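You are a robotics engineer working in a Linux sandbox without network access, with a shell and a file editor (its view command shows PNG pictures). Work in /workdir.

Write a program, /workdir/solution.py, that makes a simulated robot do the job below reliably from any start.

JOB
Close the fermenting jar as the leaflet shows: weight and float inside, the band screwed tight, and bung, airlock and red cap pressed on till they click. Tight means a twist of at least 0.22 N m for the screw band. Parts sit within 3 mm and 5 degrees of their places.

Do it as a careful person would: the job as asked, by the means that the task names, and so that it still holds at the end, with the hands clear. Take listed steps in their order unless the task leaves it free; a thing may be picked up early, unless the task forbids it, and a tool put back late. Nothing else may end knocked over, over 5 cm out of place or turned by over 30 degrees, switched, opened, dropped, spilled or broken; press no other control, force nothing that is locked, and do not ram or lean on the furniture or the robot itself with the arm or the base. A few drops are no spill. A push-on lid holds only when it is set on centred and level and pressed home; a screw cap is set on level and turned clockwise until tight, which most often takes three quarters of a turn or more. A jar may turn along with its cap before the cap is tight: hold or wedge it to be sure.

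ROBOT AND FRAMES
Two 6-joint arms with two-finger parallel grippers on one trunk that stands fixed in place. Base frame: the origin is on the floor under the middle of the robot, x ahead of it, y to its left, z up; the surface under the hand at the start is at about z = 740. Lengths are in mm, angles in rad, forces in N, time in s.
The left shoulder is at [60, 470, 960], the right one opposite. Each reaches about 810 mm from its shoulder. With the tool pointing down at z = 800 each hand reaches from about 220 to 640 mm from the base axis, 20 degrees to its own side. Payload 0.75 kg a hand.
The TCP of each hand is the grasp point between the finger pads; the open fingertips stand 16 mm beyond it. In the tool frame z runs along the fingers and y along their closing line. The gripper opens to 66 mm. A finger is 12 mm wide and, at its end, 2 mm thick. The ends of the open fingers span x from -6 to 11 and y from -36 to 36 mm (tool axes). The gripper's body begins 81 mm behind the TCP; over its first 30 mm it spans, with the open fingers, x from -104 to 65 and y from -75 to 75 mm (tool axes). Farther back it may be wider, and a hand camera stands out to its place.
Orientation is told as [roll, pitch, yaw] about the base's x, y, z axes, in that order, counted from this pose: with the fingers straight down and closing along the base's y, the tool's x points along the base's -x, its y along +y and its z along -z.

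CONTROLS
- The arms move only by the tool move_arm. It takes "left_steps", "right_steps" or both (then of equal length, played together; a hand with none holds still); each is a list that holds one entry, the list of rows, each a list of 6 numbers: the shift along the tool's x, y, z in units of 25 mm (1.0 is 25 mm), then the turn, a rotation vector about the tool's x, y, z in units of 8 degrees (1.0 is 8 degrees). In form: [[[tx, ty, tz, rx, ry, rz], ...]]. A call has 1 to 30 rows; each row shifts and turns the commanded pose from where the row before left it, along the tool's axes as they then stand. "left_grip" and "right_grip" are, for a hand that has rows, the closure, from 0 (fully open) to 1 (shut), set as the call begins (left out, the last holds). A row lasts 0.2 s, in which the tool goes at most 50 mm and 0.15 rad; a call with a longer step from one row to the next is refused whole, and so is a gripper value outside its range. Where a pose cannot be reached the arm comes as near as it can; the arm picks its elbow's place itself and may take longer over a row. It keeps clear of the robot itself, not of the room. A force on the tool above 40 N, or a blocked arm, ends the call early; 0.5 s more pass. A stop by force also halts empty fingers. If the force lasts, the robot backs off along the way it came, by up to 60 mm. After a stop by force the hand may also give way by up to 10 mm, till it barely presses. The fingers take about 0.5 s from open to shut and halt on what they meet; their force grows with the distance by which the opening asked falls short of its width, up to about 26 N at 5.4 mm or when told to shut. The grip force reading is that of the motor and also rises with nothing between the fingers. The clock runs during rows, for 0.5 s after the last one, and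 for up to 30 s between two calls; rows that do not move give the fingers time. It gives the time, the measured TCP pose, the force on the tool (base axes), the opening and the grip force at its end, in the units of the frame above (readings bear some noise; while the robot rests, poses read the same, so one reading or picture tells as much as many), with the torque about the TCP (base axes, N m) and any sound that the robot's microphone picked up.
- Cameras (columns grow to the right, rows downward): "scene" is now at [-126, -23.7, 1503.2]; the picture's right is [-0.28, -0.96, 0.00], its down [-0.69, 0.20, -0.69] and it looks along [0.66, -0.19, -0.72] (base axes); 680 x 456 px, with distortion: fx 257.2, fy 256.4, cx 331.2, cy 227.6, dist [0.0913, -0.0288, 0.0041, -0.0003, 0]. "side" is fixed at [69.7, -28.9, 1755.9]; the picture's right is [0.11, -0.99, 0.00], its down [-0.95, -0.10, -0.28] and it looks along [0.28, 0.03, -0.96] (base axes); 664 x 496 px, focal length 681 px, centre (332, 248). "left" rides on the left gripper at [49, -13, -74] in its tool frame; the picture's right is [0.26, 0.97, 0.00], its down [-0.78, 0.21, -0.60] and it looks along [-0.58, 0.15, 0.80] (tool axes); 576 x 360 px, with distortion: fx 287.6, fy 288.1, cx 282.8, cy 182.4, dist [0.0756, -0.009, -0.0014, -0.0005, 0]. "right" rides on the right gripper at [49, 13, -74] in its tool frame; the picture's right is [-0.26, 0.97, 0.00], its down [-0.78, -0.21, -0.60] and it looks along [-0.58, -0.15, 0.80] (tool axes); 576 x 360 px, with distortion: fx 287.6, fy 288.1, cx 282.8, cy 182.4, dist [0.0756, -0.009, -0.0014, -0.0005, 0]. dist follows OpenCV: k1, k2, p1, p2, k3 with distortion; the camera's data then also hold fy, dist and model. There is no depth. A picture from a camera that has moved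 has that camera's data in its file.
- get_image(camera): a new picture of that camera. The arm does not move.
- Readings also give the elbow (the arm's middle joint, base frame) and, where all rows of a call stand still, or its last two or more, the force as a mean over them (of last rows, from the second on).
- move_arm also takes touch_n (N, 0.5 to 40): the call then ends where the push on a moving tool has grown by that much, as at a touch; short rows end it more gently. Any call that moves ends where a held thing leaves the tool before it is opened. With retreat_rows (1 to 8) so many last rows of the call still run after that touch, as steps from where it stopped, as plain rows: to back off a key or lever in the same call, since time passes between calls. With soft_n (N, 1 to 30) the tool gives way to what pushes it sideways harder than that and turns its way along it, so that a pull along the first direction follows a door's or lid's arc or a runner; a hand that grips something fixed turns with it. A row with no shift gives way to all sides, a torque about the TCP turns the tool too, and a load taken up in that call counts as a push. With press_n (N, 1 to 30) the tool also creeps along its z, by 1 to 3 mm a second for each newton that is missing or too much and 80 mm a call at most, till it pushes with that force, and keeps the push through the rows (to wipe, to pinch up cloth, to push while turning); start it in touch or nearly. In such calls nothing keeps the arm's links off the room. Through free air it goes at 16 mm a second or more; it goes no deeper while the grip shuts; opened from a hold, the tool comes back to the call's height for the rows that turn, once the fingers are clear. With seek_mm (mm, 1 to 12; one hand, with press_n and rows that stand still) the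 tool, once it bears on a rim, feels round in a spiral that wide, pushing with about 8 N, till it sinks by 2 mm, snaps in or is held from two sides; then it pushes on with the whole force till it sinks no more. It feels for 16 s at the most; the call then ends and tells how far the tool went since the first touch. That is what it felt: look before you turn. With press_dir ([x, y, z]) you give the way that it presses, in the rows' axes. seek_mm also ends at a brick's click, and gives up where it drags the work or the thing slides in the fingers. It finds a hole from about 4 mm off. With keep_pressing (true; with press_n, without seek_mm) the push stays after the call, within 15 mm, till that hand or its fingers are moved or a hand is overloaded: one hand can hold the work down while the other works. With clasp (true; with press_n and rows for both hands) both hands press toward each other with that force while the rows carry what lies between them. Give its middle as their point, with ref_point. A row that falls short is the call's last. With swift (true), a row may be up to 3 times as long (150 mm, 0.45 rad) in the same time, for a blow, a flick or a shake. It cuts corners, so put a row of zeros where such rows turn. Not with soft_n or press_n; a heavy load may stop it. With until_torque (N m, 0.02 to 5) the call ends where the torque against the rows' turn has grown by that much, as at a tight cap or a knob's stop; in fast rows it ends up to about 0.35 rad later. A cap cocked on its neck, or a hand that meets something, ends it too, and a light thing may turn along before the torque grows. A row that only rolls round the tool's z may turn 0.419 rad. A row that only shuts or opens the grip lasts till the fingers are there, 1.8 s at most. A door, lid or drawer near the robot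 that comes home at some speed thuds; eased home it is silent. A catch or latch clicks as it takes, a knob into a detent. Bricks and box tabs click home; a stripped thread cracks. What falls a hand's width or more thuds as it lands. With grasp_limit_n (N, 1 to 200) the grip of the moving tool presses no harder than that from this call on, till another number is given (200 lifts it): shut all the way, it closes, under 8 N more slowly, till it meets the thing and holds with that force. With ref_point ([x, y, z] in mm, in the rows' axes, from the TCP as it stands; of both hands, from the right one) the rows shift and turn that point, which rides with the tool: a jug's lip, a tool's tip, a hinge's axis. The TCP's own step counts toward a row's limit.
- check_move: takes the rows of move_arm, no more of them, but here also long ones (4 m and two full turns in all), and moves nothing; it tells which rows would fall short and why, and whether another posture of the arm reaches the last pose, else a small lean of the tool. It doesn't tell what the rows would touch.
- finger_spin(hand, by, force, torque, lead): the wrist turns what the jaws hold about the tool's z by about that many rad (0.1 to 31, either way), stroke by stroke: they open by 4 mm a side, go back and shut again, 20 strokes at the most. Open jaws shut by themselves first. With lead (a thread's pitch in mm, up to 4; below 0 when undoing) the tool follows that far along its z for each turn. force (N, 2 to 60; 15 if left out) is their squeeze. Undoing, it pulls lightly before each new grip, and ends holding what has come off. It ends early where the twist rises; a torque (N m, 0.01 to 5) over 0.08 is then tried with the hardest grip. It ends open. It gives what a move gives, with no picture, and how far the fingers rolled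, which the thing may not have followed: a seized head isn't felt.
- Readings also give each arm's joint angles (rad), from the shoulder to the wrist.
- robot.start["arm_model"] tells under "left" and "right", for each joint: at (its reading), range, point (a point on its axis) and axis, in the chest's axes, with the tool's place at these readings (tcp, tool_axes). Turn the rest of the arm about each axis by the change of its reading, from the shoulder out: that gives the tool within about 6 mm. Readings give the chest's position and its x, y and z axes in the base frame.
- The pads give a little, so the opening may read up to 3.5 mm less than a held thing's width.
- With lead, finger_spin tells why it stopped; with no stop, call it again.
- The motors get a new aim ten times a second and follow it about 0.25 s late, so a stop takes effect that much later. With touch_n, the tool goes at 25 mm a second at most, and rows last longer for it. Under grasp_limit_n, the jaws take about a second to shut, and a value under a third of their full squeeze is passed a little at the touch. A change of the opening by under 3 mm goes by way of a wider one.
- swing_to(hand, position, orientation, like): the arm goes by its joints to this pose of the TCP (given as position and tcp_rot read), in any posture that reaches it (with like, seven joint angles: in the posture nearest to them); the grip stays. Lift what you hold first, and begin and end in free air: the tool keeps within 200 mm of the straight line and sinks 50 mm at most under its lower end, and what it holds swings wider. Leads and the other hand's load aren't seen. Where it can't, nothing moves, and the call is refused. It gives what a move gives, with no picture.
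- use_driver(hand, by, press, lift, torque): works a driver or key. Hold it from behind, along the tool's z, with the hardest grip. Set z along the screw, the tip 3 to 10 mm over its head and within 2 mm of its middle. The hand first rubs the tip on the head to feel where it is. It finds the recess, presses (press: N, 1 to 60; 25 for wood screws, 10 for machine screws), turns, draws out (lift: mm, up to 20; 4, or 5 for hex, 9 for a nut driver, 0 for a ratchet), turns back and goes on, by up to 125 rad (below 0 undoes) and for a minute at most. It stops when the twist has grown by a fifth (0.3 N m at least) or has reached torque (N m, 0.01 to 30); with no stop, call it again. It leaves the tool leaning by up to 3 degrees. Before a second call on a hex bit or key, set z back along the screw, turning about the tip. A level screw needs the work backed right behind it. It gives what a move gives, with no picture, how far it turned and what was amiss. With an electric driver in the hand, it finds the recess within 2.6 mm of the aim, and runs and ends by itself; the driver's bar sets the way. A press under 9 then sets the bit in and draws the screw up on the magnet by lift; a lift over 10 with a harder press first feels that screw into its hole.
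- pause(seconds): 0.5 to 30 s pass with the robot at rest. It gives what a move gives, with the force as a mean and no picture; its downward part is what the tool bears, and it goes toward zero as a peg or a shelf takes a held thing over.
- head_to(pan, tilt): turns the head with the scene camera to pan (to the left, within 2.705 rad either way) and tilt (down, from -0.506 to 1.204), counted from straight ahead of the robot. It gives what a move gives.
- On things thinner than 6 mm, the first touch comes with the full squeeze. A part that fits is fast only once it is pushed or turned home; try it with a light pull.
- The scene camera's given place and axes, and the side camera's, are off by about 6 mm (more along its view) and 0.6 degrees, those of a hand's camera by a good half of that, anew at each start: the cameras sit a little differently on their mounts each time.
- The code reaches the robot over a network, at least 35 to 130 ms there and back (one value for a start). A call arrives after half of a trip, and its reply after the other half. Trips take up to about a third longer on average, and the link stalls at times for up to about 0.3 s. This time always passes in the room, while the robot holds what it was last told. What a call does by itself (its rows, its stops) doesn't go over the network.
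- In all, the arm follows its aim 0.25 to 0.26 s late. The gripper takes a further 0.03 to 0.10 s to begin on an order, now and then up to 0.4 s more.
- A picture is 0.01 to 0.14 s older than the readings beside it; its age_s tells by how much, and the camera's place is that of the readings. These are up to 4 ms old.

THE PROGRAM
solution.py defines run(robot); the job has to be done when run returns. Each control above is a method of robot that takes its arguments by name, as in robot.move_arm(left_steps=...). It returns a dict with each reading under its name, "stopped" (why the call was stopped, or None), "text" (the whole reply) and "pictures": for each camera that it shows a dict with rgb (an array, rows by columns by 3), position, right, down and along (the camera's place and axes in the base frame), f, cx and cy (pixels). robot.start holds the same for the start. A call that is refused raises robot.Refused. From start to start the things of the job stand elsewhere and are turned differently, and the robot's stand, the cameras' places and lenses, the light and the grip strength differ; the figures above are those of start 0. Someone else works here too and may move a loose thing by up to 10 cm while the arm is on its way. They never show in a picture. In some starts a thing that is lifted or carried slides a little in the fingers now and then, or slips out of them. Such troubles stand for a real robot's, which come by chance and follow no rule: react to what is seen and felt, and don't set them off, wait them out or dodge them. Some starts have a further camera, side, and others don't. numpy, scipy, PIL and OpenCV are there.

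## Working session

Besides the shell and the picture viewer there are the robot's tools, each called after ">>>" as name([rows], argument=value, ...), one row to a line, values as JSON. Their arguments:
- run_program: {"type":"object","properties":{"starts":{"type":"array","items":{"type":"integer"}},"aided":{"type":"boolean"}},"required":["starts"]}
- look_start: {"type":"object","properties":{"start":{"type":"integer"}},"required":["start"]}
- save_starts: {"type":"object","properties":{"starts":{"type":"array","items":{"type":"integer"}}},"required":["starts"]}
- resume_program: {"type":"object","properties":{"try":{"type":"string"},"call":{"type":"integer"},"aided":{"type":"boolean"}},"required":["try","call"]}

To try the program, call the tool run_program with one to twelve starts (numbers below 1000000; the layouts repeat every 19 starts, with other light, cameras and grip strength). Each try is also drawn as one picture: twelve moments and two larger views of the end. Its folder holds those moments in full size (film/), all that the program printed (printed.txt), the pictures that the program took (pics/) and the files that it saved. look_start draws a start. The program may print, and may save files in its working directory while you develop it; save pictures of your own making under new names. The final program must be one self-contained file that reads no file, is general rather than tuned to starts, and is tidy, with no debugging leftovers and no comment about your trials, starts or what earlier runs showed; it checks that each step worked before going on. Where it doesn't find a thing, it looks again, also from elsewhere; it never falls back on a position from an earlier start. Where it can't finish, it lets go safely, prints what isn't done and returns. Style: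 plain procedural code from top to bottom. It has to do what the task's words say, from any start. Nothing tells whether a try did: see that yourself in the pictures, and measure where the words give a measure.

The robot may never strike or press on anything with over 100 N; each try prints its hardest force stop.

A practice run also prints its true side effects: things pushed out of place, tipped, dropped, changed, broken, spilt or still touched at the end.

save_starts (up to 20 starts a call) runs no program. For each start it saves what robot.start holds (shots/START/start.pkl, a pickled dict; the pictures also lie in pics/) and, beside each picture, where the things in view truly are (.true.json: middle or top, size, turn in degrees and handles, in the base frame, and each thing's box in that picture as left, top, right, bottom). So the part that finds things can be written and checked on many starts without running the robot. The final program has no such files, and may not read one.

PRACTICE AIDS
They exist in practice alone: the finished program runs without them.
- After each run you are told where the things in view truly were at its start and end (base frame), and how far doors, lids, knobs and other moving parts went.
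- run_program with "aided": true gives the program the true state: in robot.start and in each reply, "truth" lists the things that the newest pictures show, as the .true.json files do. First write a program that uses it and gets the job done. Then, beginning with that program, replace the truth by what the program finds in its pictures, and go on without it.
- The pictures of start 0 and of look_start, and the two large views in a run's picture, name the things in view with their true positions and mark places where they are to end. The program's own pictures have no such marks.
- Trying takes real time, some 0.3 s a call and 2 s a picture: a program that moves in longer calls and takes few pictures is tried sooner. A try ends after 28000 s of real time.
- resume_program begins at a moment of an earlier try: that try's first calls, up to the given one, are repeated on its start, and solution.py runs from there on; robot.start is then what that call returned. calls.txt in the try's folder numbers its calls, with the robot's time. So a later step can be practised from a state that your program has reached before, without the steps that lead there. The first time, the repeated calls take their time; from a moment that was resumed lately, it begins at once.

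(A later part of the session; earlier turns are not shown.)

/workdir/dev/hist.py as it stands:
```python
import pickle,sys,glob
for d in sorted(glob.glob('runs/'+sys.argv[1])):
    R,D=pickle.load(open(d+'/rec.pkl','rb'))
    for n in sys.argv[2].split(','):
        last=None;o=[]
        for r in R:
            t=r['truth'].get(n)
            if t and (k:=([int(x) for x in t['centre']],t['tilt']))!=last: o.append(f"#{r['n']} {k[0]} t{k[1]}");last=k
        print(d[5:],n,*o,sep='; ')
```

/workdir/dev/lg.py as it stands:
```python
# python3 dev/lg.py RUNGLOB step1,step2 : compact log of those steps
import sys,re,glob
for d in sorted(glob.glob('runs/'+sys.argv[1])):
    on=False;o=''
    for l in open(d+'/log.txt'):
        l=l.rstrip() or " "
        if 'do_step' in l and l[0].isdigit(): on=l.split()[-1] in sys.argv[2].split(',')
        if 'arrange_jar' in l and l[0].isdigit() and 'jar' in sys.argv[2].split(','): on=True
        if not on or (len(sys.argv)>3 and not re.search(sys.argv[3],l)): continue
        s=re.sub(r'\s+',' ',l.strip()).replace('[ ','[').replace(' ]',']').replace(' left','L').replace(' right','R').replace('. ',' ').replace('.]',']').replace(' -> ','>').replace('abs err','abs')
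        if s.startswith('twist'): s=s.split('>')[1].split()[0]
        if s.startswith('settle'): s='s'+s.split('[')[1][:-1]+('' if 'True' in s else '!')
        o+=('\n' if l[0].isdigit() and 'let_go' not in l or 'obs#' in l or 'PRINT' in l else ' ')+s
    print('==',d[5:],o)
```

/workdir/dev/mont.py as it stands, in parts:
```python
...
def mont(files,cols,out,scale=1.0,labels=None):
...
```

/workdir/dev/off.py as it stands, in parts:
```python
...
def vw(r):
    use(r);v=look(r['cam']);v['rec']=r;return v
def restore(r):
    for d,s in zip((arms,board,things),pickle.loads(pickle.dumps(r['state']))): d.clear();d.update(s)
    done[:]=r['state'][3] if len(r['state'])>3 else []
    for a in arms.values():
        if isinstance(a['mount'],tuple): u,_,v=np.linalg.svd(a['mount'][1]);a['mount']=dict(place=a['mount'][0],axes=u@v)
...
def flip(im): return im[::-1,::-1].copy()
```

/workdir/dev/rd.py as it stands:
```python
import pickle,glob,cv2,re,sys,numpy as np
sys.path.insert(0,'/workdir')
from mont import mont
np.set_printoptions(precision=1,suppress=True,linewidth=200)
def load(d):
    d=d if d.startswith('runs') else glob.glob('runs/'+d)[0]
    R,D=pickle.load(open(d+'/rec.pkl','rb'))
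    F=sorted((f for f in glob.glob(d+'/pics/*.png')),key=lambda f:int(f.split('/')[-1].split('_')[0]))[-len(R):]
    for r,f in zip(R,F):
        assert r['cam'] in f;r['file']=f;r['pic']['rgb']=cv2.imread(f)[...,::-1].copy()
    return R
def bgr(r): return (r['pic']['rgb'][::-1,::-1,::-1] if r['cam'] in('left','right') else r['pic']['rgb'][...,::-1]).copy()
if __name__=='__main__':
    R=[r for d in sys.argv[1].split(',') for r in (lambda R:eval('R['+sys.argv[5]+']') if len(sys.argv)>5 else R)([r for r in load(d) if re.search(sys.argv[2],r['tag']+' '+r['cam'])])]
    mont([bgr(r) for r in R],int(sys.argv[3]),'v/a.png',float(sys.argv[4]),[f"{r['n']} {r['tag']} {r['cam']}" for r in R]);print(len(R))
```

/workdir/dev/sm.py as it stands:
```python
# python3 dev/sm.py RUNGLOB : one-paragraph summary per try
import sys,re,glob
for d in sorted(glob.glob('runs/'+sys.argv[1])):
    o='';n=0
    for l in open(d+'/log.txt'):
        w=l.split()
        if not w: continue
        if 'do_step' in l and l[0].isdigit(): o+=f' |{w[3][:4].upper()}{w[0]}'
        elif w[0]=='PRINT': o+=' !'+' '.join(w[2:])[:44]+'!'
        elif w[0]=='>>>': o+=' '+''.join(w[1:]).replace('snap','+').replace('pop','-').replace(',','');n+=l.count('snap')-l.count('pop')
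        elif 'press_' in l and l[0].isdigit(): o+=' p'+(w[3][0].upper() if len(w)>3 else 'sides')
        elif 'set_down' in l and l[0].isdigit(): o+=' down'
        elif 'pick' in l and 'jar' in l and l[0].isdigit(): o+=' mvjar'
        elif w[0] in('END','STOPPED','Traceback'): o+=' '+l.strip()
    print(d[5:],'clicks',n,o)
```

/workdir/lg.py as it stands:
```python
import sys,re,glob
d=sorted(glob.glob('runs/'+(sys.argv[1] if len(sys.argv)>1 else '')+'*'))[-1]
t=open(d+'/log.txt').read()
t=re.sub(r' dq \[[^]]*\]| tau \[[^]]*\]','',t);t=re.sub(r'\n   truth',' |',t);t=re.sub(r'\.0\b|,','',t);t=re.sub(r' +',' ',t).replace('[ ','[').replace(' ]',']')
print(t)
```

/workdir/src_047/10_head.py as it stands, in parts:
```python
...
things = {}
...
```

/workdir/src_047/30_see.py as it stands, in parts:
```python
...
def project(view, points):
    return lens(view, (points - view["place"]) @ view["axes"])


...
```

>>> run_program(starts=[214,229,244,245,207,231,234,239,241,242,243,246], aided=true)

```text
start 214: the program ran to its end; ended at 818 s after 337 calls; force stops 0; side effects: none; picture: runs/048_start214/film.png
truly, at the start (base frame, mm): fermenting jar middle [434.0, 244.0, 807.0], turned 171.0 degrees; pickling weight middle [345.0, -95.0, 771.0], turned -89.0 degrees; airlock lid middle [425.0, -93.0, 767.0], turned -89.0 degrees; airlock float middle [341.0, -155.0, 779.0], turned -89.0 degrees; screw band middle [422.0, -178.0, 767.0], turned -89.0 degrees; rubber bung middle [291.0, -12.0, 752.0], turned -144.0 degrees; airlock middle [436.0, 142.0, 778.0], turned 38.0 degrees; airlock cap middle [349.0, -268.0, 764.0], turned -89.0 degrees; airlock parts board middle [387.0, -179.0, 749.0], turned -89.0 degrees; fermenting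 jar leaflet middle [667.0, 113.0, 873.0], turned -107.0 degrees
truly, at the end (base frame, mm): fermenting jar middle [331.0, 75.0, 807.0], turned 146.0 degrees; pickling weight middle [292.0, -71.0, 765.0], turned -81.0 degrees; airlock lid middle [425.0, -93.0, 767.0], turned -89.0 degrees; airlock float middle [360.0, -200.0, 779.0], turned -85.0 degrees; screw band middle [422.0, -178.0, 767.0], turned -89.0 degrees; rubber bung middle [291.0, -12.0, 752.0], turned -144.0 degrees; airlock middle [436.0, 142.0, 778.0], turned 38.0 degrees; airlock cap middle [349.0, -268.0, 764.0], turned -89.0 degrees; airlock parts board middle [387.0, -179.0, 749.0], turned -89.0 degrees; shipping label middle [495.0, 720.0, 815.0], turned -90.0 degrees; label feeder middle [521.0, 720.0, 777.0], turned -90.0 degrees
Trouble: the weight is not where it should be
Trouble: not found: weight
Trouble: not found: weight
Trouble: not found: weight
Trouble: not found: weight
Not done: weight, lid, band, screwing, bung, airlock, float, cap

start 229: the program ran to its end; ended at 726 s after 495 calls; force stops 0; side effects: none; picture: runs/048_start229/film.png
truly, at the start (base frame, mm): fermenting jar middle [531.0, 176.0, 807.0], turned -137.0 degrees; pickling weight middle [313.0, -14.0, 771.0], turned -84.0 degrees; airlock lid middle [392.0, -6.0, 767.0], turned -84.0 degrees; airlock float middle [313.0, -74.0, 779.0], turned -84.0 degrees; screw band middle [396.0, -91.0, 767.0], turned -84.0 degrees; rubber bung middle [448.0, 117.0, 752.0], turned -72.0 degrees; airlock middle [546.0, 42.0, 778.0], turned -83.0 degrees; airlock cap middle [330.0, -186.0, 764.0], turned -84.0 degrees; airlock parts board middle [361.0, -95.0, 749.0], turned -84.0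 degrees
truly, at the end (base frame, mm): fermenting jar middle [327.0, 165.0, 807.0], turned -162.0 degrees; pickling weight middle [327.0, 165.0, 852.0], turned -78.0 degrees; airlock lid middle [327.0, 165.0, 878.0], turned -87.0 degrees; airlock float middle [326.0, 166.0, 937.0], turned -71.0 degrees; screw band middle [327.0, 165.0, 871.0], turned 168.0 degrees; rubber bung middle [327.0, 165.0, 887.0], turned -61.0 degrees; airlock middle [327.0, 165.0, 925.0], turned -92.0 degrees; airlock cap middle [327.0, 165.0, 962.0], turned -61.0 degrees
Trouble: the band is not where it should be

start 244: the program ran to its end; ended at 680 s after 462 calls; force stops 0; side effects: none; picture: runs/048_start244/film.png
truly, at the start (base frame, mm): fermenting jar middle [495.0, 36.0, 807.0], turned -127.0 degrees; pickling weight middle [290.0, -18.0, 771.0], turned -90.0 degrees; airlock lid middle [370.0, -18.0, 767.0], turned -90.0 degrees; airlock float middle [284.0, -78.0, 779.0], turned -90.0 degrees; screw band middle [364.0, -103.0, 767.0], turned -90.0 degrees; rubber bung middle [479.0, -71.0, 752.0], turned 22.0 degrees; airlock middle [360.0, -388.0, 778.0], turned -85.0 degrees; airlock cap middle [289.0, -191.0, 764.0], turned -90.0 degrees; airlock parts board middle [329.0, -103.0, 749.0], turned -90.0 degrees; fermenting jar leaflet middle [700.0, 206.0, 873.0], turned -77.0 degrees
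truly, at the end (base frame, mm): fermenting jar middle [381.0, 87.0, 807.0], turned -142.0 degrees; pickling weight middle [381.0, 87.0, 852.0], turned -103.0 degrees; airlock lid middle [380.0, 87.0, 878.0], turned -96.0 degrees; airlock float middle [382.0, 88.0, 937.0], turned -74.0 degrees; screw band middle [381.0, 87.0, 871.0], turned 174.0 degrees; rubber bung middle [380.0, 87.0, 887.0], turned 41.0 degrees; airlock middle [380.0, 87.0, 925.0], turned -42.0 degrees; airlock cap middle [380.0, 87.0, 962.0], turned -79.0 degrees; shipping label middle [495.0, 720.0, 815.0], turned -90.0 degrees; airlock parts board middle [329.0, -103.0, 749.0], turned -90.0 degrees; label feeder middle [521.0, 720.0, 777.0], turned -90.0 degrees

start 245: the program ran to its end; ended at 678 s after 478 calls; force stops 0; side effects: none; picture: runs/048_start245/film.png
truly, at the start (base frame, mm): fermenting jar middle [408.0, 171.0, 807.0], turned -107.0 degrees; pickling weight middle [360.0, -33.0, 771.0], turned -101.0 degrees; airlock lid middle [438.0, -48.0, 767.0], turned -101.0 degrees; airlock float middle [344.0, -91.0, 779.0], turned -101.0 degrees; screw band middle [418.0, -130.0, 767.0], turned -101.0 degrees; rubber bung middle [439.0, 58.0, 752.0], turned -165.0 degrees; airlock middle [385.0, 45.0, 778.0], turned -65.0 degrees; airlock cap middle [328.0, -203.0, 764.0], turned -101.0 degrees; airlock parts board middle [383.0, -124.0, 749.0], turned -101.0 degrees; fermenting jar leaflet middle [657.0, 163.0, 873.0], turned -92.0 degrees
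truly, at the end (base frame, mm): fermenting jar middle [335.0, 111.0, 807.0], turned -125.0 degrees; pickling weight middle [334.0, 111.0, 852.0], turned -97.0 degrees; airlock lid middle [335.0, 111.0, 878.0], turned -90.0 degrees; airlock float middle [335.0, 112.0, 937.0], turned -90.0 degrees; screw band middle [335.0, 111.0, 871.0], turned 179.0 degrees; rubber bung middle [335.0, 111.0, 887.0], turned -153.0 degrees; airlock middle [335.0, 111.0, 925.0], turned -58.0 degrees; airlock cap middle [335.0, 112.0, 962.0], turned -80.0 degrees; airlock parts board middle [383.0, -124.0, 749.0], turned -101.0 degrees; shipping label middle [495.0, 770.0, 815.0], turned -90.0 degrees

start 207: the program ran to its end; ended at 1252 s after 626 calls; force stops 0; side effects: none; picture: runs/048_start207/film.png
truly, at the start (base frame, mm): fermenting jar middle [408.0, 171.0, 807.0], turned -108.0 degrees; pickling weight middle [360.0, -33.0, 771.0], turned -101.0 degrees; airlock lid middle [438.0, -48.0, 767.0], turned -101.0 degrees; airlock float middle [344.0, -91.0, 779.0], turned -101.0 degrees; screw band middle [418.0, -131.0, 767.0], turned -101.0 degrees; rubber bung middle [439.0, 58.0, 752.0], turned -165.0 degrees; airlock middle [385.0, 45.0, 778.0], turned -65.0 degrees; airlock cap middle [328.0, -203.0, 764.0], turned -101.0 degrees; airlock parts board middle [383.0, -124.0, 749.0], turned -101.0 degrees; fermenting jar leaflet middle [657.0, 163.0, 873.0], turned -92.0 degrees
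truly, at the end (base frame, mm): fermenting jar middle [334.0, 104.0, 807.0], turned -124.0 degrees; pickling weight middle [334.0, 104.0, 852.0], turned -99.0 degrees; airlock lid middle [334.0, 104.0, 878.0], turned -90.0 degrees; airlock float middle [335.0, 105.0, 937.0], turned -79.0 degrees; screw band middle [334.0, 104.0, 871.0], turned 180.0 degrees; rubber bung middle [334.0, 104.0, 887.0], turned -155.0 degrees; airlock middle [334.0, 104.0, 925.0], turned -170.0 degrees; airlock cap middle [326.0, -208.0, 764.0], turned -99.0 degrees; airlock parts board middle [383.0, -124.0, 749.0], turned -101.0 degrees; shipping label middle [495.0, 770.0, 815.0], turned -90.0 degrees
Trouble: the airlock is not where it should be
Trouble: the float does not sit in its place
Trouble: the float is not where it should be
Trouble: not found: float
Trouble: not found: float
Trouble: not found: float
Not done: float, cap

start 231: the program ran to its end; ended at 621 s after 411 calls; force stops 0; side effects: none; picture: runs/048_start231/film.png
truly, at the start (base frame, mm): fermenting jar middle [375.0, 161.0, 807.0], turned -109.0 degrees; pickling weight middle [335.0, -96.0, 771.0], turned -86.0 degrees; airlock lid middle [415.0, -90.0, 767.0], turned -86.0 degrees; airlock float middle [335.0, -156.0, 779.0], turned -86.0 degrees; screw band middle [416.0, -175.0, 767.0], turned -86.0 degrees; rubber bung middle [542.0, 114.0, 752.0], turned -8.0 degrees; airlock middle [574.0, -27.0, 778.0], turned -31.0 degrees; airlock cap middle [348.0, -268.0, 764.0], turned -86.0 degrees; airlock parts board middle [381.0, -177.0, 749.0], turned -86.0 degrees
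truly, at the end (base frame, mm): fermenting jar middle [353.0, 119.0, 807.0], turned -126.0 degrees; pickling weight middle [352.0, 118.0, 852.0], turned -83.0 degrees; airlock lid middle [353.0, 120.0, 878.0], turned -87.0 degrees; airlock float middle [353.0, 120.0, 937.0], turned -60.0 degrees; screw band middle [353.0, 119.0, 871.0], turned -167.0 degrees; rubber bung middle [353.0, 120.0, 887.0], turned -24.0 degrees; airlock middle [353.0, 120.0, 925.0], turned -9.0 degrees; airlock cap middle [353.0, 120.0, 962.0], turned -56.0 degrees; airlock parts board middle [381.0, -177.0, 749.0], turned -86.0 degrees; shipping label middle [545.0, 720.0, 815.0], turned -90.0 degrees

start 234: the program ran to its end; ended at 639 s after 446 calls; force stops 0; side effects: none; picture: runs/048_start234/film.png
truly, at the start (base frame, mm): fermenting jar middle [432.0, 89.0, 807.0], turned 116.0 degrees; pickling weight middle [334.0, -116.0, 771.0], turned -101.0 degrees; airlock lid middle [413.0, -131.0, 767.0], turned -101.0 degrees; airlock float middle [318.0, -174.0, 779.0], turned -101.0 degrees; screw band middle [391.0, -214.0, 767.0], turned -101.0 degrees; rubber bung middle [359.0, -397.0, 752.0], turned -70.0 degrees; airlock middle [473.0, -23.0, 778.0], turned -92.0 degrees; airlock cap middle [301.0, -285.0, 764.0], turned -101.0 degrees; airlock parts board middle [357.0, -207.0, 749.0], turned -101.0 degrees; fermenting jar leaflet middle [630.0, 89.0, 873.0], turned -82.0 degrees
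truly, at the end (base frame, mm): fermenting jar middle [395.0, 71.0, 807.0], turned 101.0 degrees; pickling weight middle [395.0, 71.0, 852.0], turned -96.0 degrees; airlock lid middle [395.0, 71.0, 878.0], turned -98.0 degrees; airlock float middle [396.0, 72.0, 937.0], turned -85.0 degrees; screw band middle [395.0, 71.0, 871.0], turned 158.0 degrees; rubber bung middle [395.0, 71.0, 887.0], turned -20.0 degrees; airlock middle [395.0, 71.0, 925.0], turned -78.0 degrees; airlock cap middle [395.0, 70.0, 962.0], turned -81.0 degrees; shipping label middle [495.0, 670.0, 815.0], turned -90.0 degrees; airlock parts board middle [357.0, -207.0, 749.0], turned -101.0 degrees; label feeder middle [521.0, 670.0, 777.0], turned -90.0 degrees

start 239: the program ran to its end; ended at 661 s after 452 calls; force stops 0; side effects: none; picture: runs/048_start239/film.png
truly, at the start (base frame, mm): fermenting jar middle [396.0, 228.0, 807.0], turned -142.0 degrees; pickling weight middle [305.0, -115.0, 771.0], turned -80.0 degrees; airlock lid middle [384.0, -101.0, 767.0], turned -80.0 degrees; airlock float middle [311.0, -175.0, 779.0], turned -80.0 degrees; screw band middle [395.0, -185.0, 767.0], turned -80.0 degrees; rubber bung middle [292.0, -9.0, 752.0], turned -149.0 degrees; airlock middle [420.0, -2.0, 778.0], turned -173.0 degrees; airlock cap middle [337.0, -285.0, 764.0], turned -80.0 degrees; airlock parts board middle [360.0, -192.0, 749.0], turned -80.0 degrees; fermenting jar leaflet middle [620.0, 142.0, 873.0], turned -81.0 degrees
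truly, at the end (base frame, mm): fermenting jar middle [320.0, 103.0, 807.0], turned -170.0 degrees; pickling weight middle [320.0, 103.0, 852.0], turned -81.0 degrees; airlock lid middle [320.0, 103.0, 878.0], turned -72.0 degrees; airlock float middle [320.0, 103.0, 937.0], turned -63.0 degrees; screw band middle [320.0, 103.0, 871.0], turned -162.0 degrees; rubber bung middle [320.0, 103.0, 887.0], turned -137.0 degrees; airlock middle [320.0, 103.0, 925.0], turned -160.0 degrees; airlock cap middle [320.0, 103.0, 962.0], turned -48.0 degrees; airlock parts board middle [360.0, -192.0, 749.0], turned -80.0 degrees; shipping label middle [445.0, 720.0, 815.0], turned -90.0 degrees; label feeder middle [471.0, 720.0, 777.0], turned -90.0 degrees
Trouble: the weight is not where it should be

start 241: the program ran to its end; ended at 712 s after 459 calls; force stops 0; side effects: none; picture: runs/048_start241/film.png
truly, at the start (base frame, mm): fermenting jar middle [395.0, 173.0, 807.0], turned 71.0 degrees; pickling weight middle [332.0, -17.0, 771.0], turned -101.0 degrees; airlock lid middle [411.0, -32.0, 767.0], turned -101.0 degrees; airlock float middle [316.0, -76.0, 779.0], turned -101.0 degrees; screw band middle [390.0, -115.0, 767.0], turned -101.0 degrees; rubber bung middle [538.0, 152.0, 752.0], turned -97.0 degrees; airlock middle [564.0, -270.0, 778.0], turned -168.0 degrees; airlock cap middle [301.0, -188.0, 764.0], turned -101.0 degrees; airlock parts board middle [356.0, -108.0, 749.0], turned -101.0 degrees; fermenting jar leaflet middle [735.0, 12.0, 873.0], turned -98.0 degrees
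truly, at the end (base frame, mm): fermenting jar middle [328.0, 126.0, 807.0], turned 55.0 degrees; pickling weight middle [328.0, 125.0, 852.0], turned -98.0 degrees; airlock lid middle [328.0, 126.0, 878.0], turned -104.0 degrees; airlock float middle [328.0, 127.0, 937.0], turned -87.0 degrees; screw band middle [328.0, 126.0, 871.0], turned 177.0 degrees; rubber bung middle [328.0, 126.0, 887.0], turned -94.0 degrees; airlock middle [328.0, 126.0, 925.0], turned -125.0 degrees; airlock cap middle [328.0, 126.0, 962.0], turned -83.0 degrees; shipping label middle [545.0, 720.0, 815.0], turned -90.0 degrees; airlock parts board middle [356.0, -108.0, 749.0], turned -101.0 degrees
Trouble: the bung is not where it should be

start 242: the program ran to its end; ended at 617 s after 443 calls; force stops 0; side effects: none; picture: runs/048_start242/film.png
truly, at the start (base frame, mm): fermenting jar middle [377.0, 96.0, 807.0], turned 91.0 degrees; pickling weight middle [335.0, -113.0, 771.0], turned -90.0 degrees; airlock lid middle [415.0, -114.0, 767.0], turned -90.0 degrees; airlock float middle [330.0, -173.0, 779.0], turned -90.0 degrees; screw band middle [410.0, -199.0, 767.0], turned -90.0 degrees; rubber bung middle [551.0, -110.0, 752.0], turned 107.0 degrees; airlock middle [455.0, 47.0, 778.0], turned -80.0 degrees; airlock cap middle [334.0, -286.0, 764.0], turned -90.0 degrees; airlock parts board middle [375.0, -199.0, 749.0], turned -90.0 degrees
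truly, at the end (base frame, mm): fermenting jar middle [344.0, 102.0, 807.0], turned 74.0 degrees; pickling weight middle [344.0, 102.0, 852.0], turned -92.0 degrees; airlock lid middle [344.0, 102.0, 878.0], turned -87.0 degrees; airlock float middle [345.0, 104.0, 937.0], turned -74.0 degrees; screw band middle [344.0, 102.0, 871.0], turned -175.0 degrees; rubber bung middle [344.0, 102.0, 887.0], turned 134.0 degrees; airlock middle [344.0, 102.0, 925.0], turned -69.0 degrees; airlock cap middle [344.0, 102.0, 962.0], turned -61.0 degrees; airlock parts board middle [375.0, -199.0, 749.0], turned -90.0 degrees; shipping label middle [545.0, 720.0, 815.0], turned -90.0 degrees

start 243: the program ran to its end; ended at 673 s after 469 calls; force stops 0; side effects: none; picture: runs/048_start243/film.png
truly, at the start (base frame, mm): fermenting jar middle [415.0, 114.0, 807.0], turned 130.0 degrees; pickling weight middle [288.0, -57.0, 771.0], turned -88.0 degrees; airlock lid middle [367.0, -54.0, 767.0], turned -88.0 degrees; airlock float middle [285.0, -117.0, 779.0], turned -88.0 degrees; screw band middle [366.0, -139.0, 767.0], turned -88.0 degrees; rubber bung middle [316.0, 175.0, 752.0], turned 69.0 degrees; airlock middle [523.0, -109.0, 778.0], turned -57.0 degrees; airlock cap middle [295.0, -230.0, 764.0], turned -88.0 degrees; airlock parts board middle [331.0, -140.0, 749.0], turned -88.0 degrees; fermenting jar leaflet middle [669.0, 217.0, 873.0], turned -96.0 degrees
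truly, at the end (base frame, mm): fermenting jar middle [400.0, 89.0, 807.0], turned 119.0 degrees; pickling weight middle [400.0, 90.0, 852.0], turned -77.0 degrees; airlock lid middle [400.0, 89.0, 878.0], turned -96.0 degrees; airlock float middle [400.0, 91.0, 937.0], turned -66.0 degrees; screw band middle [400.0, 89.0, 871.0], turned -179.0 degrees; rubber bung middle [400.0, 89.0, 887.0], turned 65.0 degrees; airlock middle [400.0, 89.0, 925.0], turned -37.0 degrees; airlock cap middle [400.0, 89.0, 962.0], turned -74.0 degrees; shipping label middle [495.0, 720.0, 815.0], turned -90.0 degrees; airlock parts board middle [331.0, -140.0, 749.0], turned -88.0 degrees; label feeder middle [521.0, 720.0, 777.0], turned -90.0 degrees
Trouble: the weight does not sit in its place

start 246: the program ran to its end; ended at 764 s after 501 calls; force stops 0; side effects: none; picture: runs/048_start246/film.png
truly, at the start (base frame, mm): fermenting jar middle [534.0, 166.0, 807.0], turned -126.0 degrees; pickling weight middle [386.0, -43.0, 771.0], turned -110.0 degrees; airlock lid middle [461.0, -70.0, 767.0], turned -110.0 degrees; airlock float middle [361.0, -98.0, 779.0], turned -110.0 degrees; screw band middle [428.0, -149.0, 767.0], turned -110.0 degrees; rubber bung middle [390.0, 125.0, 752.0], turned 153.0 degrees; airlock middle [570.0, -42.0, 778.0], turned 43.0 degrees; airlock cap middle [327.0, -206.0, 764.0], turned -110.0 degrees; airlock parts board middle [395.0, -137.0, 749.0], turned -110.0 degrees
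truly, at the end (base frame, mm): fermenting jar middle [465.0, 107.0, 807.0], turned -150.0 degrees; pickling weight middle [465.0, 107.0, 852.0], turned -105.0 degrees; airlock lid middle [465.0, 107.0, 878.0], turned -112.0 degrees; airlock float middle [464.0, 107.0, 937.0], turned -90.0 degrees; screw band middle [465.0, 107.0, 871.0], turned 157.0 degrees; rubber bung middle [465.0, 107.0, 887.0], turned 158.0 degrees; airlock middle [465.0, 107.0, 925.0], turned 59.0 degrees; airlock cap middle [465.0, 107.0, 962.0], turned -99.0 degrees; airlock parts board middle [395.0, -137.0, 749.0], turned -110.0 degrees; shipping label middle [545.0, 720.0, 815.0], turned -90.0 degrees
Trouble: the jar is not where it should be
Trouble: the fingertips did not come to rest on the band
```

```bash
cd /workdir && cp -r src src_048 && python3 dev/sm.py '048*' | cut -c1-330; for r in runs/048*; do echo -n "${r:14} "; grep again $r/log.txt | sed -E 's/ *again (..)[a-z]* \[ *(.*)\] m 0(...).*/\1[\2]\3/; s/ +/ /g' | tr '\n' ' '; echo; done
```

```text
048_start207 clicks 1  |CALI0 |JAR'51 mvjar |WEIG90 |LID138 |BAND181 |SCRE226 |BUNG331 down pB + |AIRL443 !the airlock is not where it should be! |AIRL466 pA + |FLOA554 !the float does not sit in its place! |FLOA612 - !the float is not where it should be! !not found: float! !not found: float! !not found: float! !done: float, cap
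048_start214 clicks 0  |CALI0 |JAR'52 mvjar |WEIG99 STOPPED stopped in row 8 (right hand): the held thing left the tool; the commanded pose is now the measured one !the weight is not where it should be! !not found: weight! !not found: weight! !not found: weight! !not found: weight! !done: weight, lid, band, screwing, bung, air! 
048_start229 clicks 3  |CALI0 |JAR'50 mvjar |WEIG100 |LID150 |BAND191 !the band is not where it should be! |BAND222 down |SCRE316 |BUNG425 pB + |AIRL494 pA + |FLOA564 |CAP613 pC - psides + pC + END 726 real 947
048_start231 clicks 3  |CALI0 |JAR'53 mvjar |WEIG96 |LID142 |BAND187 |SCRE235 |BUNG346 pB + |AIRL418 pA + |FLOA504 |CAP553 pC + END 621 real 832
048_start234 clicks 3  |CALI0 |JAR'51 mvjar |WEIG101 |LID161 |BAND200 |SCRE255 |BUNG374 pB + |AIRL450 pA + |FLOA526 |CAP571 pC + END 639 real 848
048_start239 clicks 3  |CALI0 |JAR'51 mvjar |WEIG93 !the weight is not where it should be! |WEIG132 |LID193 |BAND233 |SCRE288 |BUNG402 pB + |AIRL472 pA + |FLOA558 |CAP601 pC + END 661 real 866
048_start241 clicks 3  |CALI0 |JAR'54 mvjar |WEIG103 |LID162 |BAND212 |SCRE258 |BUNG378 !the bung is not where it should be! |BUNG405 pB + |AIRL477 pA + |FLOA576 |CAP635 pC + END 712 real 882
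048_start242 clicks 3  |CALI0 |JAR'50 mvjar |WEIG93 |LID146 |BAND182 |SCRE226 |BUNG340 pB + |AIRL406 pA + |FLOA486 |CAP543 pC + END 617 real 847
048_start243 clicks 3  |CALI0 |JAR'52 mvjar |WEIG99 !the weight does not sit in its place! |WEIG169 |LID221 |BAND265 |SCRE302 |BUNG416 pB + |AIRL474 pA + |FLOA549 |CAP598 pC + END 673 real 880
048_start244 clicks 3  |CALI0 |JAR'53 mvjar |WEIG99 |LID154 |BAND195 |SCRE255 |BUNG370 pB + |AIRL439 pA + |FLOA525 |CAP576 - psides + pC + END 680 real 874
048_start245 clicks 3  |CALI0 |JAR'51 mvjar |WEIG93 |LID140 |BAND185 |SCRE226 |BUNG335 down pB + |AIRL460 pA + |FLOA550 |CAP611 pC + END 678 real 897
048_start246 clicks 3  |CALI0 |JAR'53 mvjar !the jar is not where it should be! mvjar |JAR'154 |WEIG154 |LID206 |BAND245 |SCRE292 !the fingertips did not come to rest on the b! |SCRE401 |BUNG463 pB + |AIRL539 pA + |FLOA632 |CAP682 pC + END 764 real 957
207 we[-0.4 0. 0.7].70 li[0.3 0.3 -0.5].77 ba[-0.4 0.1 0.2].90 ai[2.3 13.3 -0.4].65 bu[0.5 0.2 -0.1].59 ai[-0.3 0.1 0.9].73 fl[0.4 -0.1 0.1].81 fl[-1.2 -0.3 0.4].67 
214 we[-0.3 0.1 -0.2].80 
229 we[0.1 0.3 0. ].63 li[-0.1 -0.1 -0.3].67 fl[-0.2 -0. 0.4].60 ba[-0.5 0.1 -0.2].87 bu[1.1 0.4 -0.6].54 ai[-1.4 -0.3 0.4].86 fl[-1.3 -0.6 0.2].83 ca[-0.3 -0. -0.2].61 
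231 we[-0.2 0.2 0.1].64 li[0.3 -0.1 -0. ].72 ba[-0.1 -0.1 0.1].76 bu[0.1 -0.2 -0.5].61 ai[-0.8 0.3 0.4].77 fl[-0. -0.5 -0.9].69 ca[-0.5 0.2 -0.3].63 
234 we[-0.6 0.1 1.1].74 li[0. 0.5 -0.5].73 ba[-0.3 0.3 0.1].84 bu[0.5 0.1 -0.6].59 ai[-1.6 0.8 0.3].77 fl[-0.4 1.5 0.3].69 ca[-0.7 0. -0.1].58 
239 we[-0.4 -0.2 0.4].72 we[-0.7 -0.1 0.9].74 li[-0.2 -0.3 0.2].73 ba[-0. -0.3 0.4].87 bu[0. 0. -0.1].53 ai[-0.5 -0. 0.7].77 fl[-1. 0.4 0.6].83 ca[-0.4 -0.2 0. ].66 
241 we[-0.6 -0.1 0.6].57 li[0.3 -0. -0.3].72 ba[-0.3 0.3 -0. ].82 bu[0.1 -0.4 -1. ].62 ai[-1.4 -0.1 0.3].82 fl[1.5 -0.6 -1.6].61 ca[0.1 -0. -0.4].56 
242 we[-0.4 -0.7 1.5].66 li[0.6 0. -0.7].70 ba[-0.1 0.2 -0.1].78 bu[0.2 0.5 -0.4].65 ai[-1.9 0.1 0.5].68 fl[-1.3 8.2 0.1].80 ca[-0.9 5.5 -0.5].60 
243 we[-0.7 -0.1 0.5].74 we[-0.2 -0. 0.3].75 li[0.1 0.1 0.1].67 ba[-0.3 0.2 -0.3].80 bu[0.1 -1. -0.4].58 ai[-1.2 0.1 0.5].80 fl[-1.3 -0.3 0.7].84 ca[0.4 6.9 -1. ].59 
244 we[-0.2 -0.1 -0.4].65 li[0.1 -0. -0.5].68 ba[-0.5 -0.1 0.3].81 bu[0.5 0.2 -0.8].63 ai[0.7 1.2 -0.6].76 fl[-0.7 0.2 0.2].69 ca[-0.4 0.2 -0.7].68 
245 we[-0.2 -0.1 0.9].72 li[0.1 -0.1 -0.2].73 ba[0.3 0.1 -0.3].81 ai[-2.3 1.1 0.6].75 bu[0.3 0.1 -0.8].60 ai[-1.2 0.3 1. ].85 fl[-1.1 0.1 0.4].76 ca[0.3 7.2 -0.4].59 
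246 we[-0.4 0.1 0.6].68 li[0.3 0.6 -0.7].80 ba[-0. -0.5 -0.3].86 bu[-0.4 0.3 0.1].57 ai[-2.4 -0.1 0.8].82 fl[-1.3 -0.3 0.7].80 ca[-0.1 0.1 0.2].64 
```

```bash
cd /workdir && python3 dev/lg.py '048_start214' weight | cut -c1-260 | head -12; python3 dev/hist.py 048_start214 weight;python3 dev/hist.py 048_start214 float; python3 dev/lg.py '048_start207' airlock,float | cut -c1-260 | head -60
```

```text
== 048_start214 
99 #54 do_step weight
99 #54 inspectR weight 0.35 0.00 saw [348.1 -93.9 758.5] ax [0.0, 0.0, 1.0] m 0.81 c 0.00 mid [348.1 -93.9 771.5] TRUE [345.0, -95.0, 771.0] t0
108 #58 pickR weight 0.35 0.00 s2 again weight [-0.3 0.1 -0.2] m 0.80 err [2.8 0.9 0.3] s1 lowerR>0.18 [2] [-3.5 -4 -0.9] gripR 0 200>13.70 [1]
120 #67 insertR weight
120 #67 bring_overR weight STOPPED stopped in row 8 (right hand): the held thingL the tool; the commanded pose is now the measured one
PRINT Trouble: the weight is not where it should be
123 #69 take_stock gripR 66.00>65.80 [1]
130 #71 survey () find weight None TRUE [292.0, -71.0, 765.0] t47 find weight None TRUE [292.0, -71.0, 765.0] t47 find weight None TRUE [292.0, -71.0, 765.0] t47 find weight None TRUE [292.0, -71.0, 765.0] t47 find weight None TRUE [292.0, -71.0, 765.0] t47 fi
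PRINT Trouble: not found: weight
298 #136 take_stock
302 #137 survey () find weight None TRUE [292.0, -71.0, 765.0] t47 find weight None TRUE [292.0, -71.0, 765.0] t47 find weight None TRUE [292.0, -71.0, 765.0] t47 find weight None TRUE [292.0, -71.0, 765.0] t47 find weight None TRUE [292.0, -71.0, 765.0] t47 f
048_start214; weight; #4 [345, -95, 771] t0; #73 [292, -71, 765] t47
048_start214; float; #4 [341, -155, 779] t0; #58 [360, -200, 779] t0
== 048_start207 
443 #302 do_step airlock
443 #302 inspectR airlock 0.60 -0.00
PRINT Trouble: the airlock is not where it should be
447 #305 take_stock
454 #307 survey () find airlock [370.9 -135.2 772.9] ax [-0.97, -0.23, -0.01] m 0.60 c 0.24 mid [333.9 -144 772.6] TRUE [331.0, -148.0, 774.0] t90
466 #312 arrange_jar best_place>(() None None) [0]
466 #312 do_step airlock
466 #312 inspectR airlock 0.60 -2.41 saw [372.1 -134.2 771.8] ax [-0.98, -0.21, -0.01] m 0.72 c 0.00 mid [335 -142.4 771.4] TRUE [331.0, -148.0, 774.0] t90
474 #315 pickR airlock 0.60 -2.41 s1 again airlock [-0.3 0.1 0.9] m 0.73 err [40.9 13.6 18.7] s0 lowerR>0.98 [7] [-2.2 -1.1 0.5] gripR 0 20>31.40 [1]
490 #327 insertR airlock
490 #327 bring_overR airlock
obs#333 ja58 we68 li71 ba82 bu71 ai67 airlock-bung [-15.8 -33.2 54.2] tilt [-0.7 -2.3] TRUE [-14 -35 53] tilt 1 abs [-0.9 4.6 -1.4] gripR 0 9.00>31.50 [1] s1 s1
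obs#339 ja55 we69 li74 ba80 bu55 ai69 airlock-bung [2.4 -2.1 28.8] tilt [-0.8 -1.7] TRUE [4 -3 29] tilt 1 abs [-3 5.9 -0.8] s3 lowerR>-1.37 [4] [0 1 -0.6] lowerR>0.63 [0] [0 1 -0.6] 518 #346 let_goR gripR 50>49.60 [1]
523 #349 is_seatedR airlock
obs#352 ja73 we76 li80 ba89 bu76 ai69 airlock-bung [0.2 -0.9 14.1] tilt [-0 -0.6] TRUE [-1 0 14] tilt 0 abs [-1.8 4.3 -1.3]
526 #352 press_top airlock
obs#357 ja79 we71 li76 ba89 bu69 ai58 airlock-bung [0 -0.4 13.9] tilt [0.6 -1.1] TRUE [-1 0 14] tilt 0 abs [0.4 2.3 -2.1] s1 s0 s4 s0 s1 s0 s0 s0 >>> snap
554 #371 do_step float
554 #371 inspectL float 0.40 0.00 saw [344.3 -85 759.5] ax [-0.0, 0.0, 1.0] m 0.80 c 0.00 mid [344.3 -85 780] TRUE [344.0, -91.0, 779.0] t0
562 #375 pickL float 0.40 0.00 s1 again float [0.4 -0.1 0.1] m 0.81 err [0.4 5.5 1.6] s0 lowerL>-0.69 [3] [6.7 -10.6 -1.8] gripL 0 200>22.60 [1]
572 #383 insertL float
572 #383 bring_overL float
obs#388 ja82 we67 li71 ba79 bu73 ai55 fl77 float-airlock [-21.2 26.5 101.4] tilt [-0.2 -0.4] TRUE [-21 27 101] tilt 0 abs [0.1 3.1 -0.6] s1 s1
obs#393 ja81 we71 li71 ba85 bu80 ai58 fl86 float-airlock [-0.7 1.2 81.3] tilt [-1.3 0.9] TRUE [0 1 80] tilt 1 abs [-0.2 2.3 -1] s3 lowerL>0.36 [3] [-0.9 1.3 -2] lowerL>0.02 [3] [-2.2 2.6 -3.5] 598 #402 let_goL gripL 40>39.70 [1]
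602 #404 is_seatedL float
obs#407 ja80 we71 li79 ba89 bu78 ai62 fl89 float-airlock [1.3 -1.4 39.4] tilt [-0.2 0.1] TRUE [2 -1 38] tilt 1 abs [1.3 1.9 -1.7]
PRINT Trouble: the float does not sit in its place
604 #407 take_stock
612 #409 survey ()
612 #409 arrange_jar best_place>(() None None) [0]
612 #409 do_step float
612 #409 is_seatedL float
obs#413 ja83 we74 li77 ba90 bu78 ai60 fl86 float-airlock [1.3 -1.5 39.4] tilt [-0.3 0.1] TRUE [2 -1 38] tilt 1 abs [0.7 2.1 -1.5]
619 #413 inspectL float 0.50 0.01 saw [335.9 105.5 925.1] ax [-0.01, 0.0, 1.0] m 0.82 c 0.00 mid [335.7 105.6 945.6] TRUE [336.0, 103.0, 946.0] t1
626 #416 pickL float 0.50 0.01 s1 again float [-1.2 -0.3 0.4] m 0.67 err [-1.1 3.3 0.5] s1 lowerL>-0.22 [2] [-1.6 2 -3.3] >>> pop gripL 0 200>31.20 [1] gripL 40>40.30 [1]
PRINT Trouble: the float is not where it should be
637 #425 take_stock
641 #426 survey () find float None TRUE [335.0, 105.0, 937.0] t0 find float None TRUE [335.0, 105.0, 937.0] t0 find float None TRUE [335.0, 105.0, 937.0] t0 find float None TRUE [335.0, 105.0, 937.0] t0 find float None TRUE [335.0, 105.0, 937.0] t0 find float 
PRINT Trouble: not found: float
837 #492 take_stock
846 #493 survey () find float None TRUE [335.0, 105.0, 937.0] t0 find float None TRUE [335.0, 105.0, 937.0] t0 find float None TRUE [335.0, 105.0, 937.0] t0 find float None TRUE [335.0, 105.0, 937.0] t0 find float None TRUE [335.0, 105.0, 937.0] t0 find float 
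PRINT Trouble: not found: float
1039 #558 take_stock
1047 #559 survey () find float None TRUE [335.0, 105.0, 937.0] t0 find float None TRUE [335.0, 105.0, 937.0] t0 find float None TRUE [335.0, 105.0, 937.0] t0 find float None TRUE [335.0, 105.0, 937.0] t0 find float None TRUE [335.0, 105.0, 937.0] t0 find float
PRINT Trouble: not found: float
PRINT Not done: float, cap END 1252 real 1505
```

```bash
cd /workdir && grep -h -B4 -E "again [a-z]+ \[ *[-0-9.]+ +[0-9]*[3-9]\." runs/048*/log.txt | grep -v -E "settle|^--" | cut -c1-170; python3 dev/lg.py '048_start246' "jar's place,screwing" | cut -c1-420 | sed -E 's/twist[LR][^M]*M-?[0-9.]+//g'| head -32; python3 dev/lg.py '048_start243' weight | cut -c1-220 | sed -n 5,12p; echo; grep -h -A1 "is_seated .* float" runs/04[678]*/log.txt | grep obs | sed -E 's/.*float-airlock (\[[^]]*\]).*TRUE (\[[^]]*\]).*/\1\2/; s/ +/ /g' | tr '\n' ' '
```

```text
331 #225 inspect right airlock 0.90 -0.00
   saw [393.3  49.8 737.6] ax [-0.0, 0.0, 1.0] m 0.64 c 0.00 mid [393.3  49.8 775.6] TRUE [385.0, 45.0, 778.0] t0
339 #229 pick right airlock 0.90 -0.00
   again airlock [ 2.3 13.3 -0.4] m 0.65 err [-1.7 13.7 -2.8]
486 #346 inspect right float 0.70 0.00
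   saw [ 342.  -178.6  758.5] ax [-0.0, -0.0, 1.0] m 0.79 c 0.00 mid [ 342.  -178.6  779. ] TRUE [330.0, -173.0, 779.0] t0
491 #349 pick right float 0.70 0.00
   again float [-1.3  8.2  0.1] m 0.80 err [ 5.1 -1.   0.6]
543 #392 inspect right cap 0.60 0.00
   saw [ 344.7 -290.3  756.5] ax [0.0, -0.0, 1.0] m 0.75 c 0.00 mid [ 344.7 -290.3  762.5] TRUE [334.0, -286.0, 764.0] t0
549 #395 pick right cap 0.60 0.00
   again cap [-0.9  5.5 -0.5] m 0.60 err [ 7.  -0.2 -2. ]
598 #418 inspect right cap 0.70 0.00
   saw [ 300.3 -232.2  756.8] ax [0.0, 0.0, 1.0] m 0.57 c 0.00 mid [ 300.3 -232.2  762.8] TRUE [295.0, -230.0, 764.0] t0
604 #421 pick right cap 0.70 0.00
   again cap [ 0.4  6.9 -1. ] m 0.59 err [ 0.7  2.9 -2.2]
611 #433 inspect right cap 0.70 0.00
   saw [ 334.9 -202.6  757. ] ax [0.0, 0.0, 1.0] m 0.68 c 0.00 mid [ 335.  -202.6  763. ] TRUE [328.0, -203.0, 764.0] t0
616 #436 pick right cap 0.70 0.00
   again cap [ 0.3  7.2 -0.4] m 0.59 err [ 2.1  5.7 -1.4]
== 048_start246 
292 #188 do_step screwing
292 #188 touch_bandL -2.90
obs#193 ja93 we83 li77 ba80 band-lid [-0.5 0.4 -2.2] tilt [-0 0] TRUE [0 1 -2] tilt 0 abs [1.6 -7 1.3] s7 lowerL>4.82 [5] [10.4 -10.3 5.3] 0.02 0.01 0.00 0.06 0.02 0.02 0.03 0.03 0.01 0.02 0.01 0.05 0.05 0.04 0.07 0.04 0.05 0.05 0.01 0.03 -0.07 -0.05
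356 #229 touch_bandL -2.90
obs#234 ja90 we83 li72 ba80 band-lid [-0.5 0.2 -5.4] tilt [0 0] TRUE [-1 0 -5] tilt 0 abs [1.4 -7.2 1.3] s8! lowerL>8.67 [6] [-2.8 3.1 0.4]
PRINT Trouble: the fingertips did not come to rest on the band
388 #249 take_stock
401 #254 survey ()
401 #254 arrange_jar
401 #254 do_step screwing
401 #254 touch_bandL -2.90
obs#259 ja93 we80 li68 ba80 band-lid [-0.4 0.1 -5.2] tilt [0 0] TRUE [-1 0 -5] tilt 0 abs [0.9 -6.8 1.1] s8! lowerL>4.85 [4] [-2.8 2.1 2] 0.01 0.01 0.01 0.05 0.07 0.08 0.06 0.08 0.06 0.06 0.09 0.08 0.31 0.31 0.50 0.41 0.07 -0.02
459 #291 is_seatedL band
obs#295 ja84 we86 li85 ba87 band-lid [-0 0.1 -7.4] tilt [-0.3 -0.2] TRUE [0 0 -7] tilt 0 abs [1 -6.2 0.6]
119 #71 insertL weight
119 #71 bring_overL weight
obs#76 ja82 we74 weight-jar [-20.9 22.5 166.1] tilt [0 -0.6] TRUE [-22 23 164] tilt 0 abs [-3.2 4 -0.2] s1 s1
obs#81 ja80 we79 weight-jar [-0.3 0.3 139.1] tilt [-0.9 0.8] TRUE [-1 1 137] tilt 2 abs [-3.3 3.7 -0.4] s0 lowerL>0.77 [4] [0 0.2 -1] lowerL>0.34 [5] [-1.3 2.3 -2.2] s8! 154 #98 let_goL gripL 21>21.40 [1]
159 #101 is_seatedL weight
obs#104 ja75 we90 weight-jar [-3 1.6 99.9] tilt [-0.1 -0.1] TRUE [-4 2 99] tilt 0 abs [-2.4 3.2 -0.3]
PRINT Trouble: the weight does not sit in its place
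161 #104 take_stock

[-0. -1.5 29.6][ 0. -2. 29.] [-0.8 0.3 29.7][-1. 0. 29.] [ 0.3 1.4 29.8][ 1. 2. 29.] [ 0. 0.6 29.6][ 0. 0. 29.] [ 0.2 1.8 30.3][ 1. 2. 29.] [-0.4 0.1 29.5][-1. -1. 29.] [-0.7 0.5 29.7][-1. 1. 29.] [-1.1 1.3 30. ][-2. 1. 29.] [-0.4 0.1 29.7][-1. -1. 29.] [ 0.2 -1.9 29.4][ 0. -3. 29.] [-0.7 0.4 29.9][-1. -1. 29.] [-0.2 0.9 29.4][ 0. 1. 29.] [-1. -0.7 29.8][-2. 0. 29.] [ 0.1 -0.7 29.4][ 0. -2. 29.] [ 0. -0.6 29.9][ 0. -1. 29.] [-0.9 0.6 29.7][-1. 0. 29.] [ 0.3 -0.1 29.6][ 0. 0. 29.] [ 0.9 0. 29.9][ 1. 0. 29.] [ 1.1 0.8 29.7][ 1. 1. 29.] [ 0.5 -1.8 29.9][ 1. -2. 29.] [ 0.2 -0. 29.4][ 0. 0. 29.] [ 0.2 -0. 29.6][ 1. 0. 29.] [ 1.3 -1.4 39.4][ 2. -1. 38.] [ 1.3 -1.5 39.4][ 2. -1. 38.] [-0.9 0.6 29.7][-1. 1. 29.] [ 0.2 1. 30.1][ 0. 0. 29.] [ 1.3 1.6 29.5][ 1. 1. 29.] [ 0.1 -0.8 29.6][ 0. -1. 29.] [-0.2 0.6 29.7][ 0. 0. 29.] [ 0.7 2. 29.5][ 1. 3. 29.] [-0.2 2. 29.4][ 0. 2. 29.] [ 1.3 0.1 29.8][ 2. 0. 29.] [-0.4 1.3 29.6][ 0. 1. 29.] [-0.7 0.1 29.7][-1. 0. 29.] 
```

```bash
cd /workdir && python3 - <<'E'
exec(open('dev/off.py').read())
R={r['n']:r for r in load_run('048_start207')}
I=[]
for n in (351,352,392,393,406,407):
    r=R[n];restore(r);v=vw(r);c=things['jar']['foot']+[0,0,195];k=int(round(600/110/288*np.linalg.norm(v['place']-c)))
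    im=cv2.resize(r['pic']['rgb'][...,::-1],None,fx=k,fy=k,interpolation=cv2.INTER_CUBIC);m=project(v,c)*k;I.append(flip(cv2.getRectSubPix(im,(500,600),(float(m[0]),float(m[1])))))
mont(I,3,'v/a.png',1,list('abcdef'))
E
```

```text
(no output)
```

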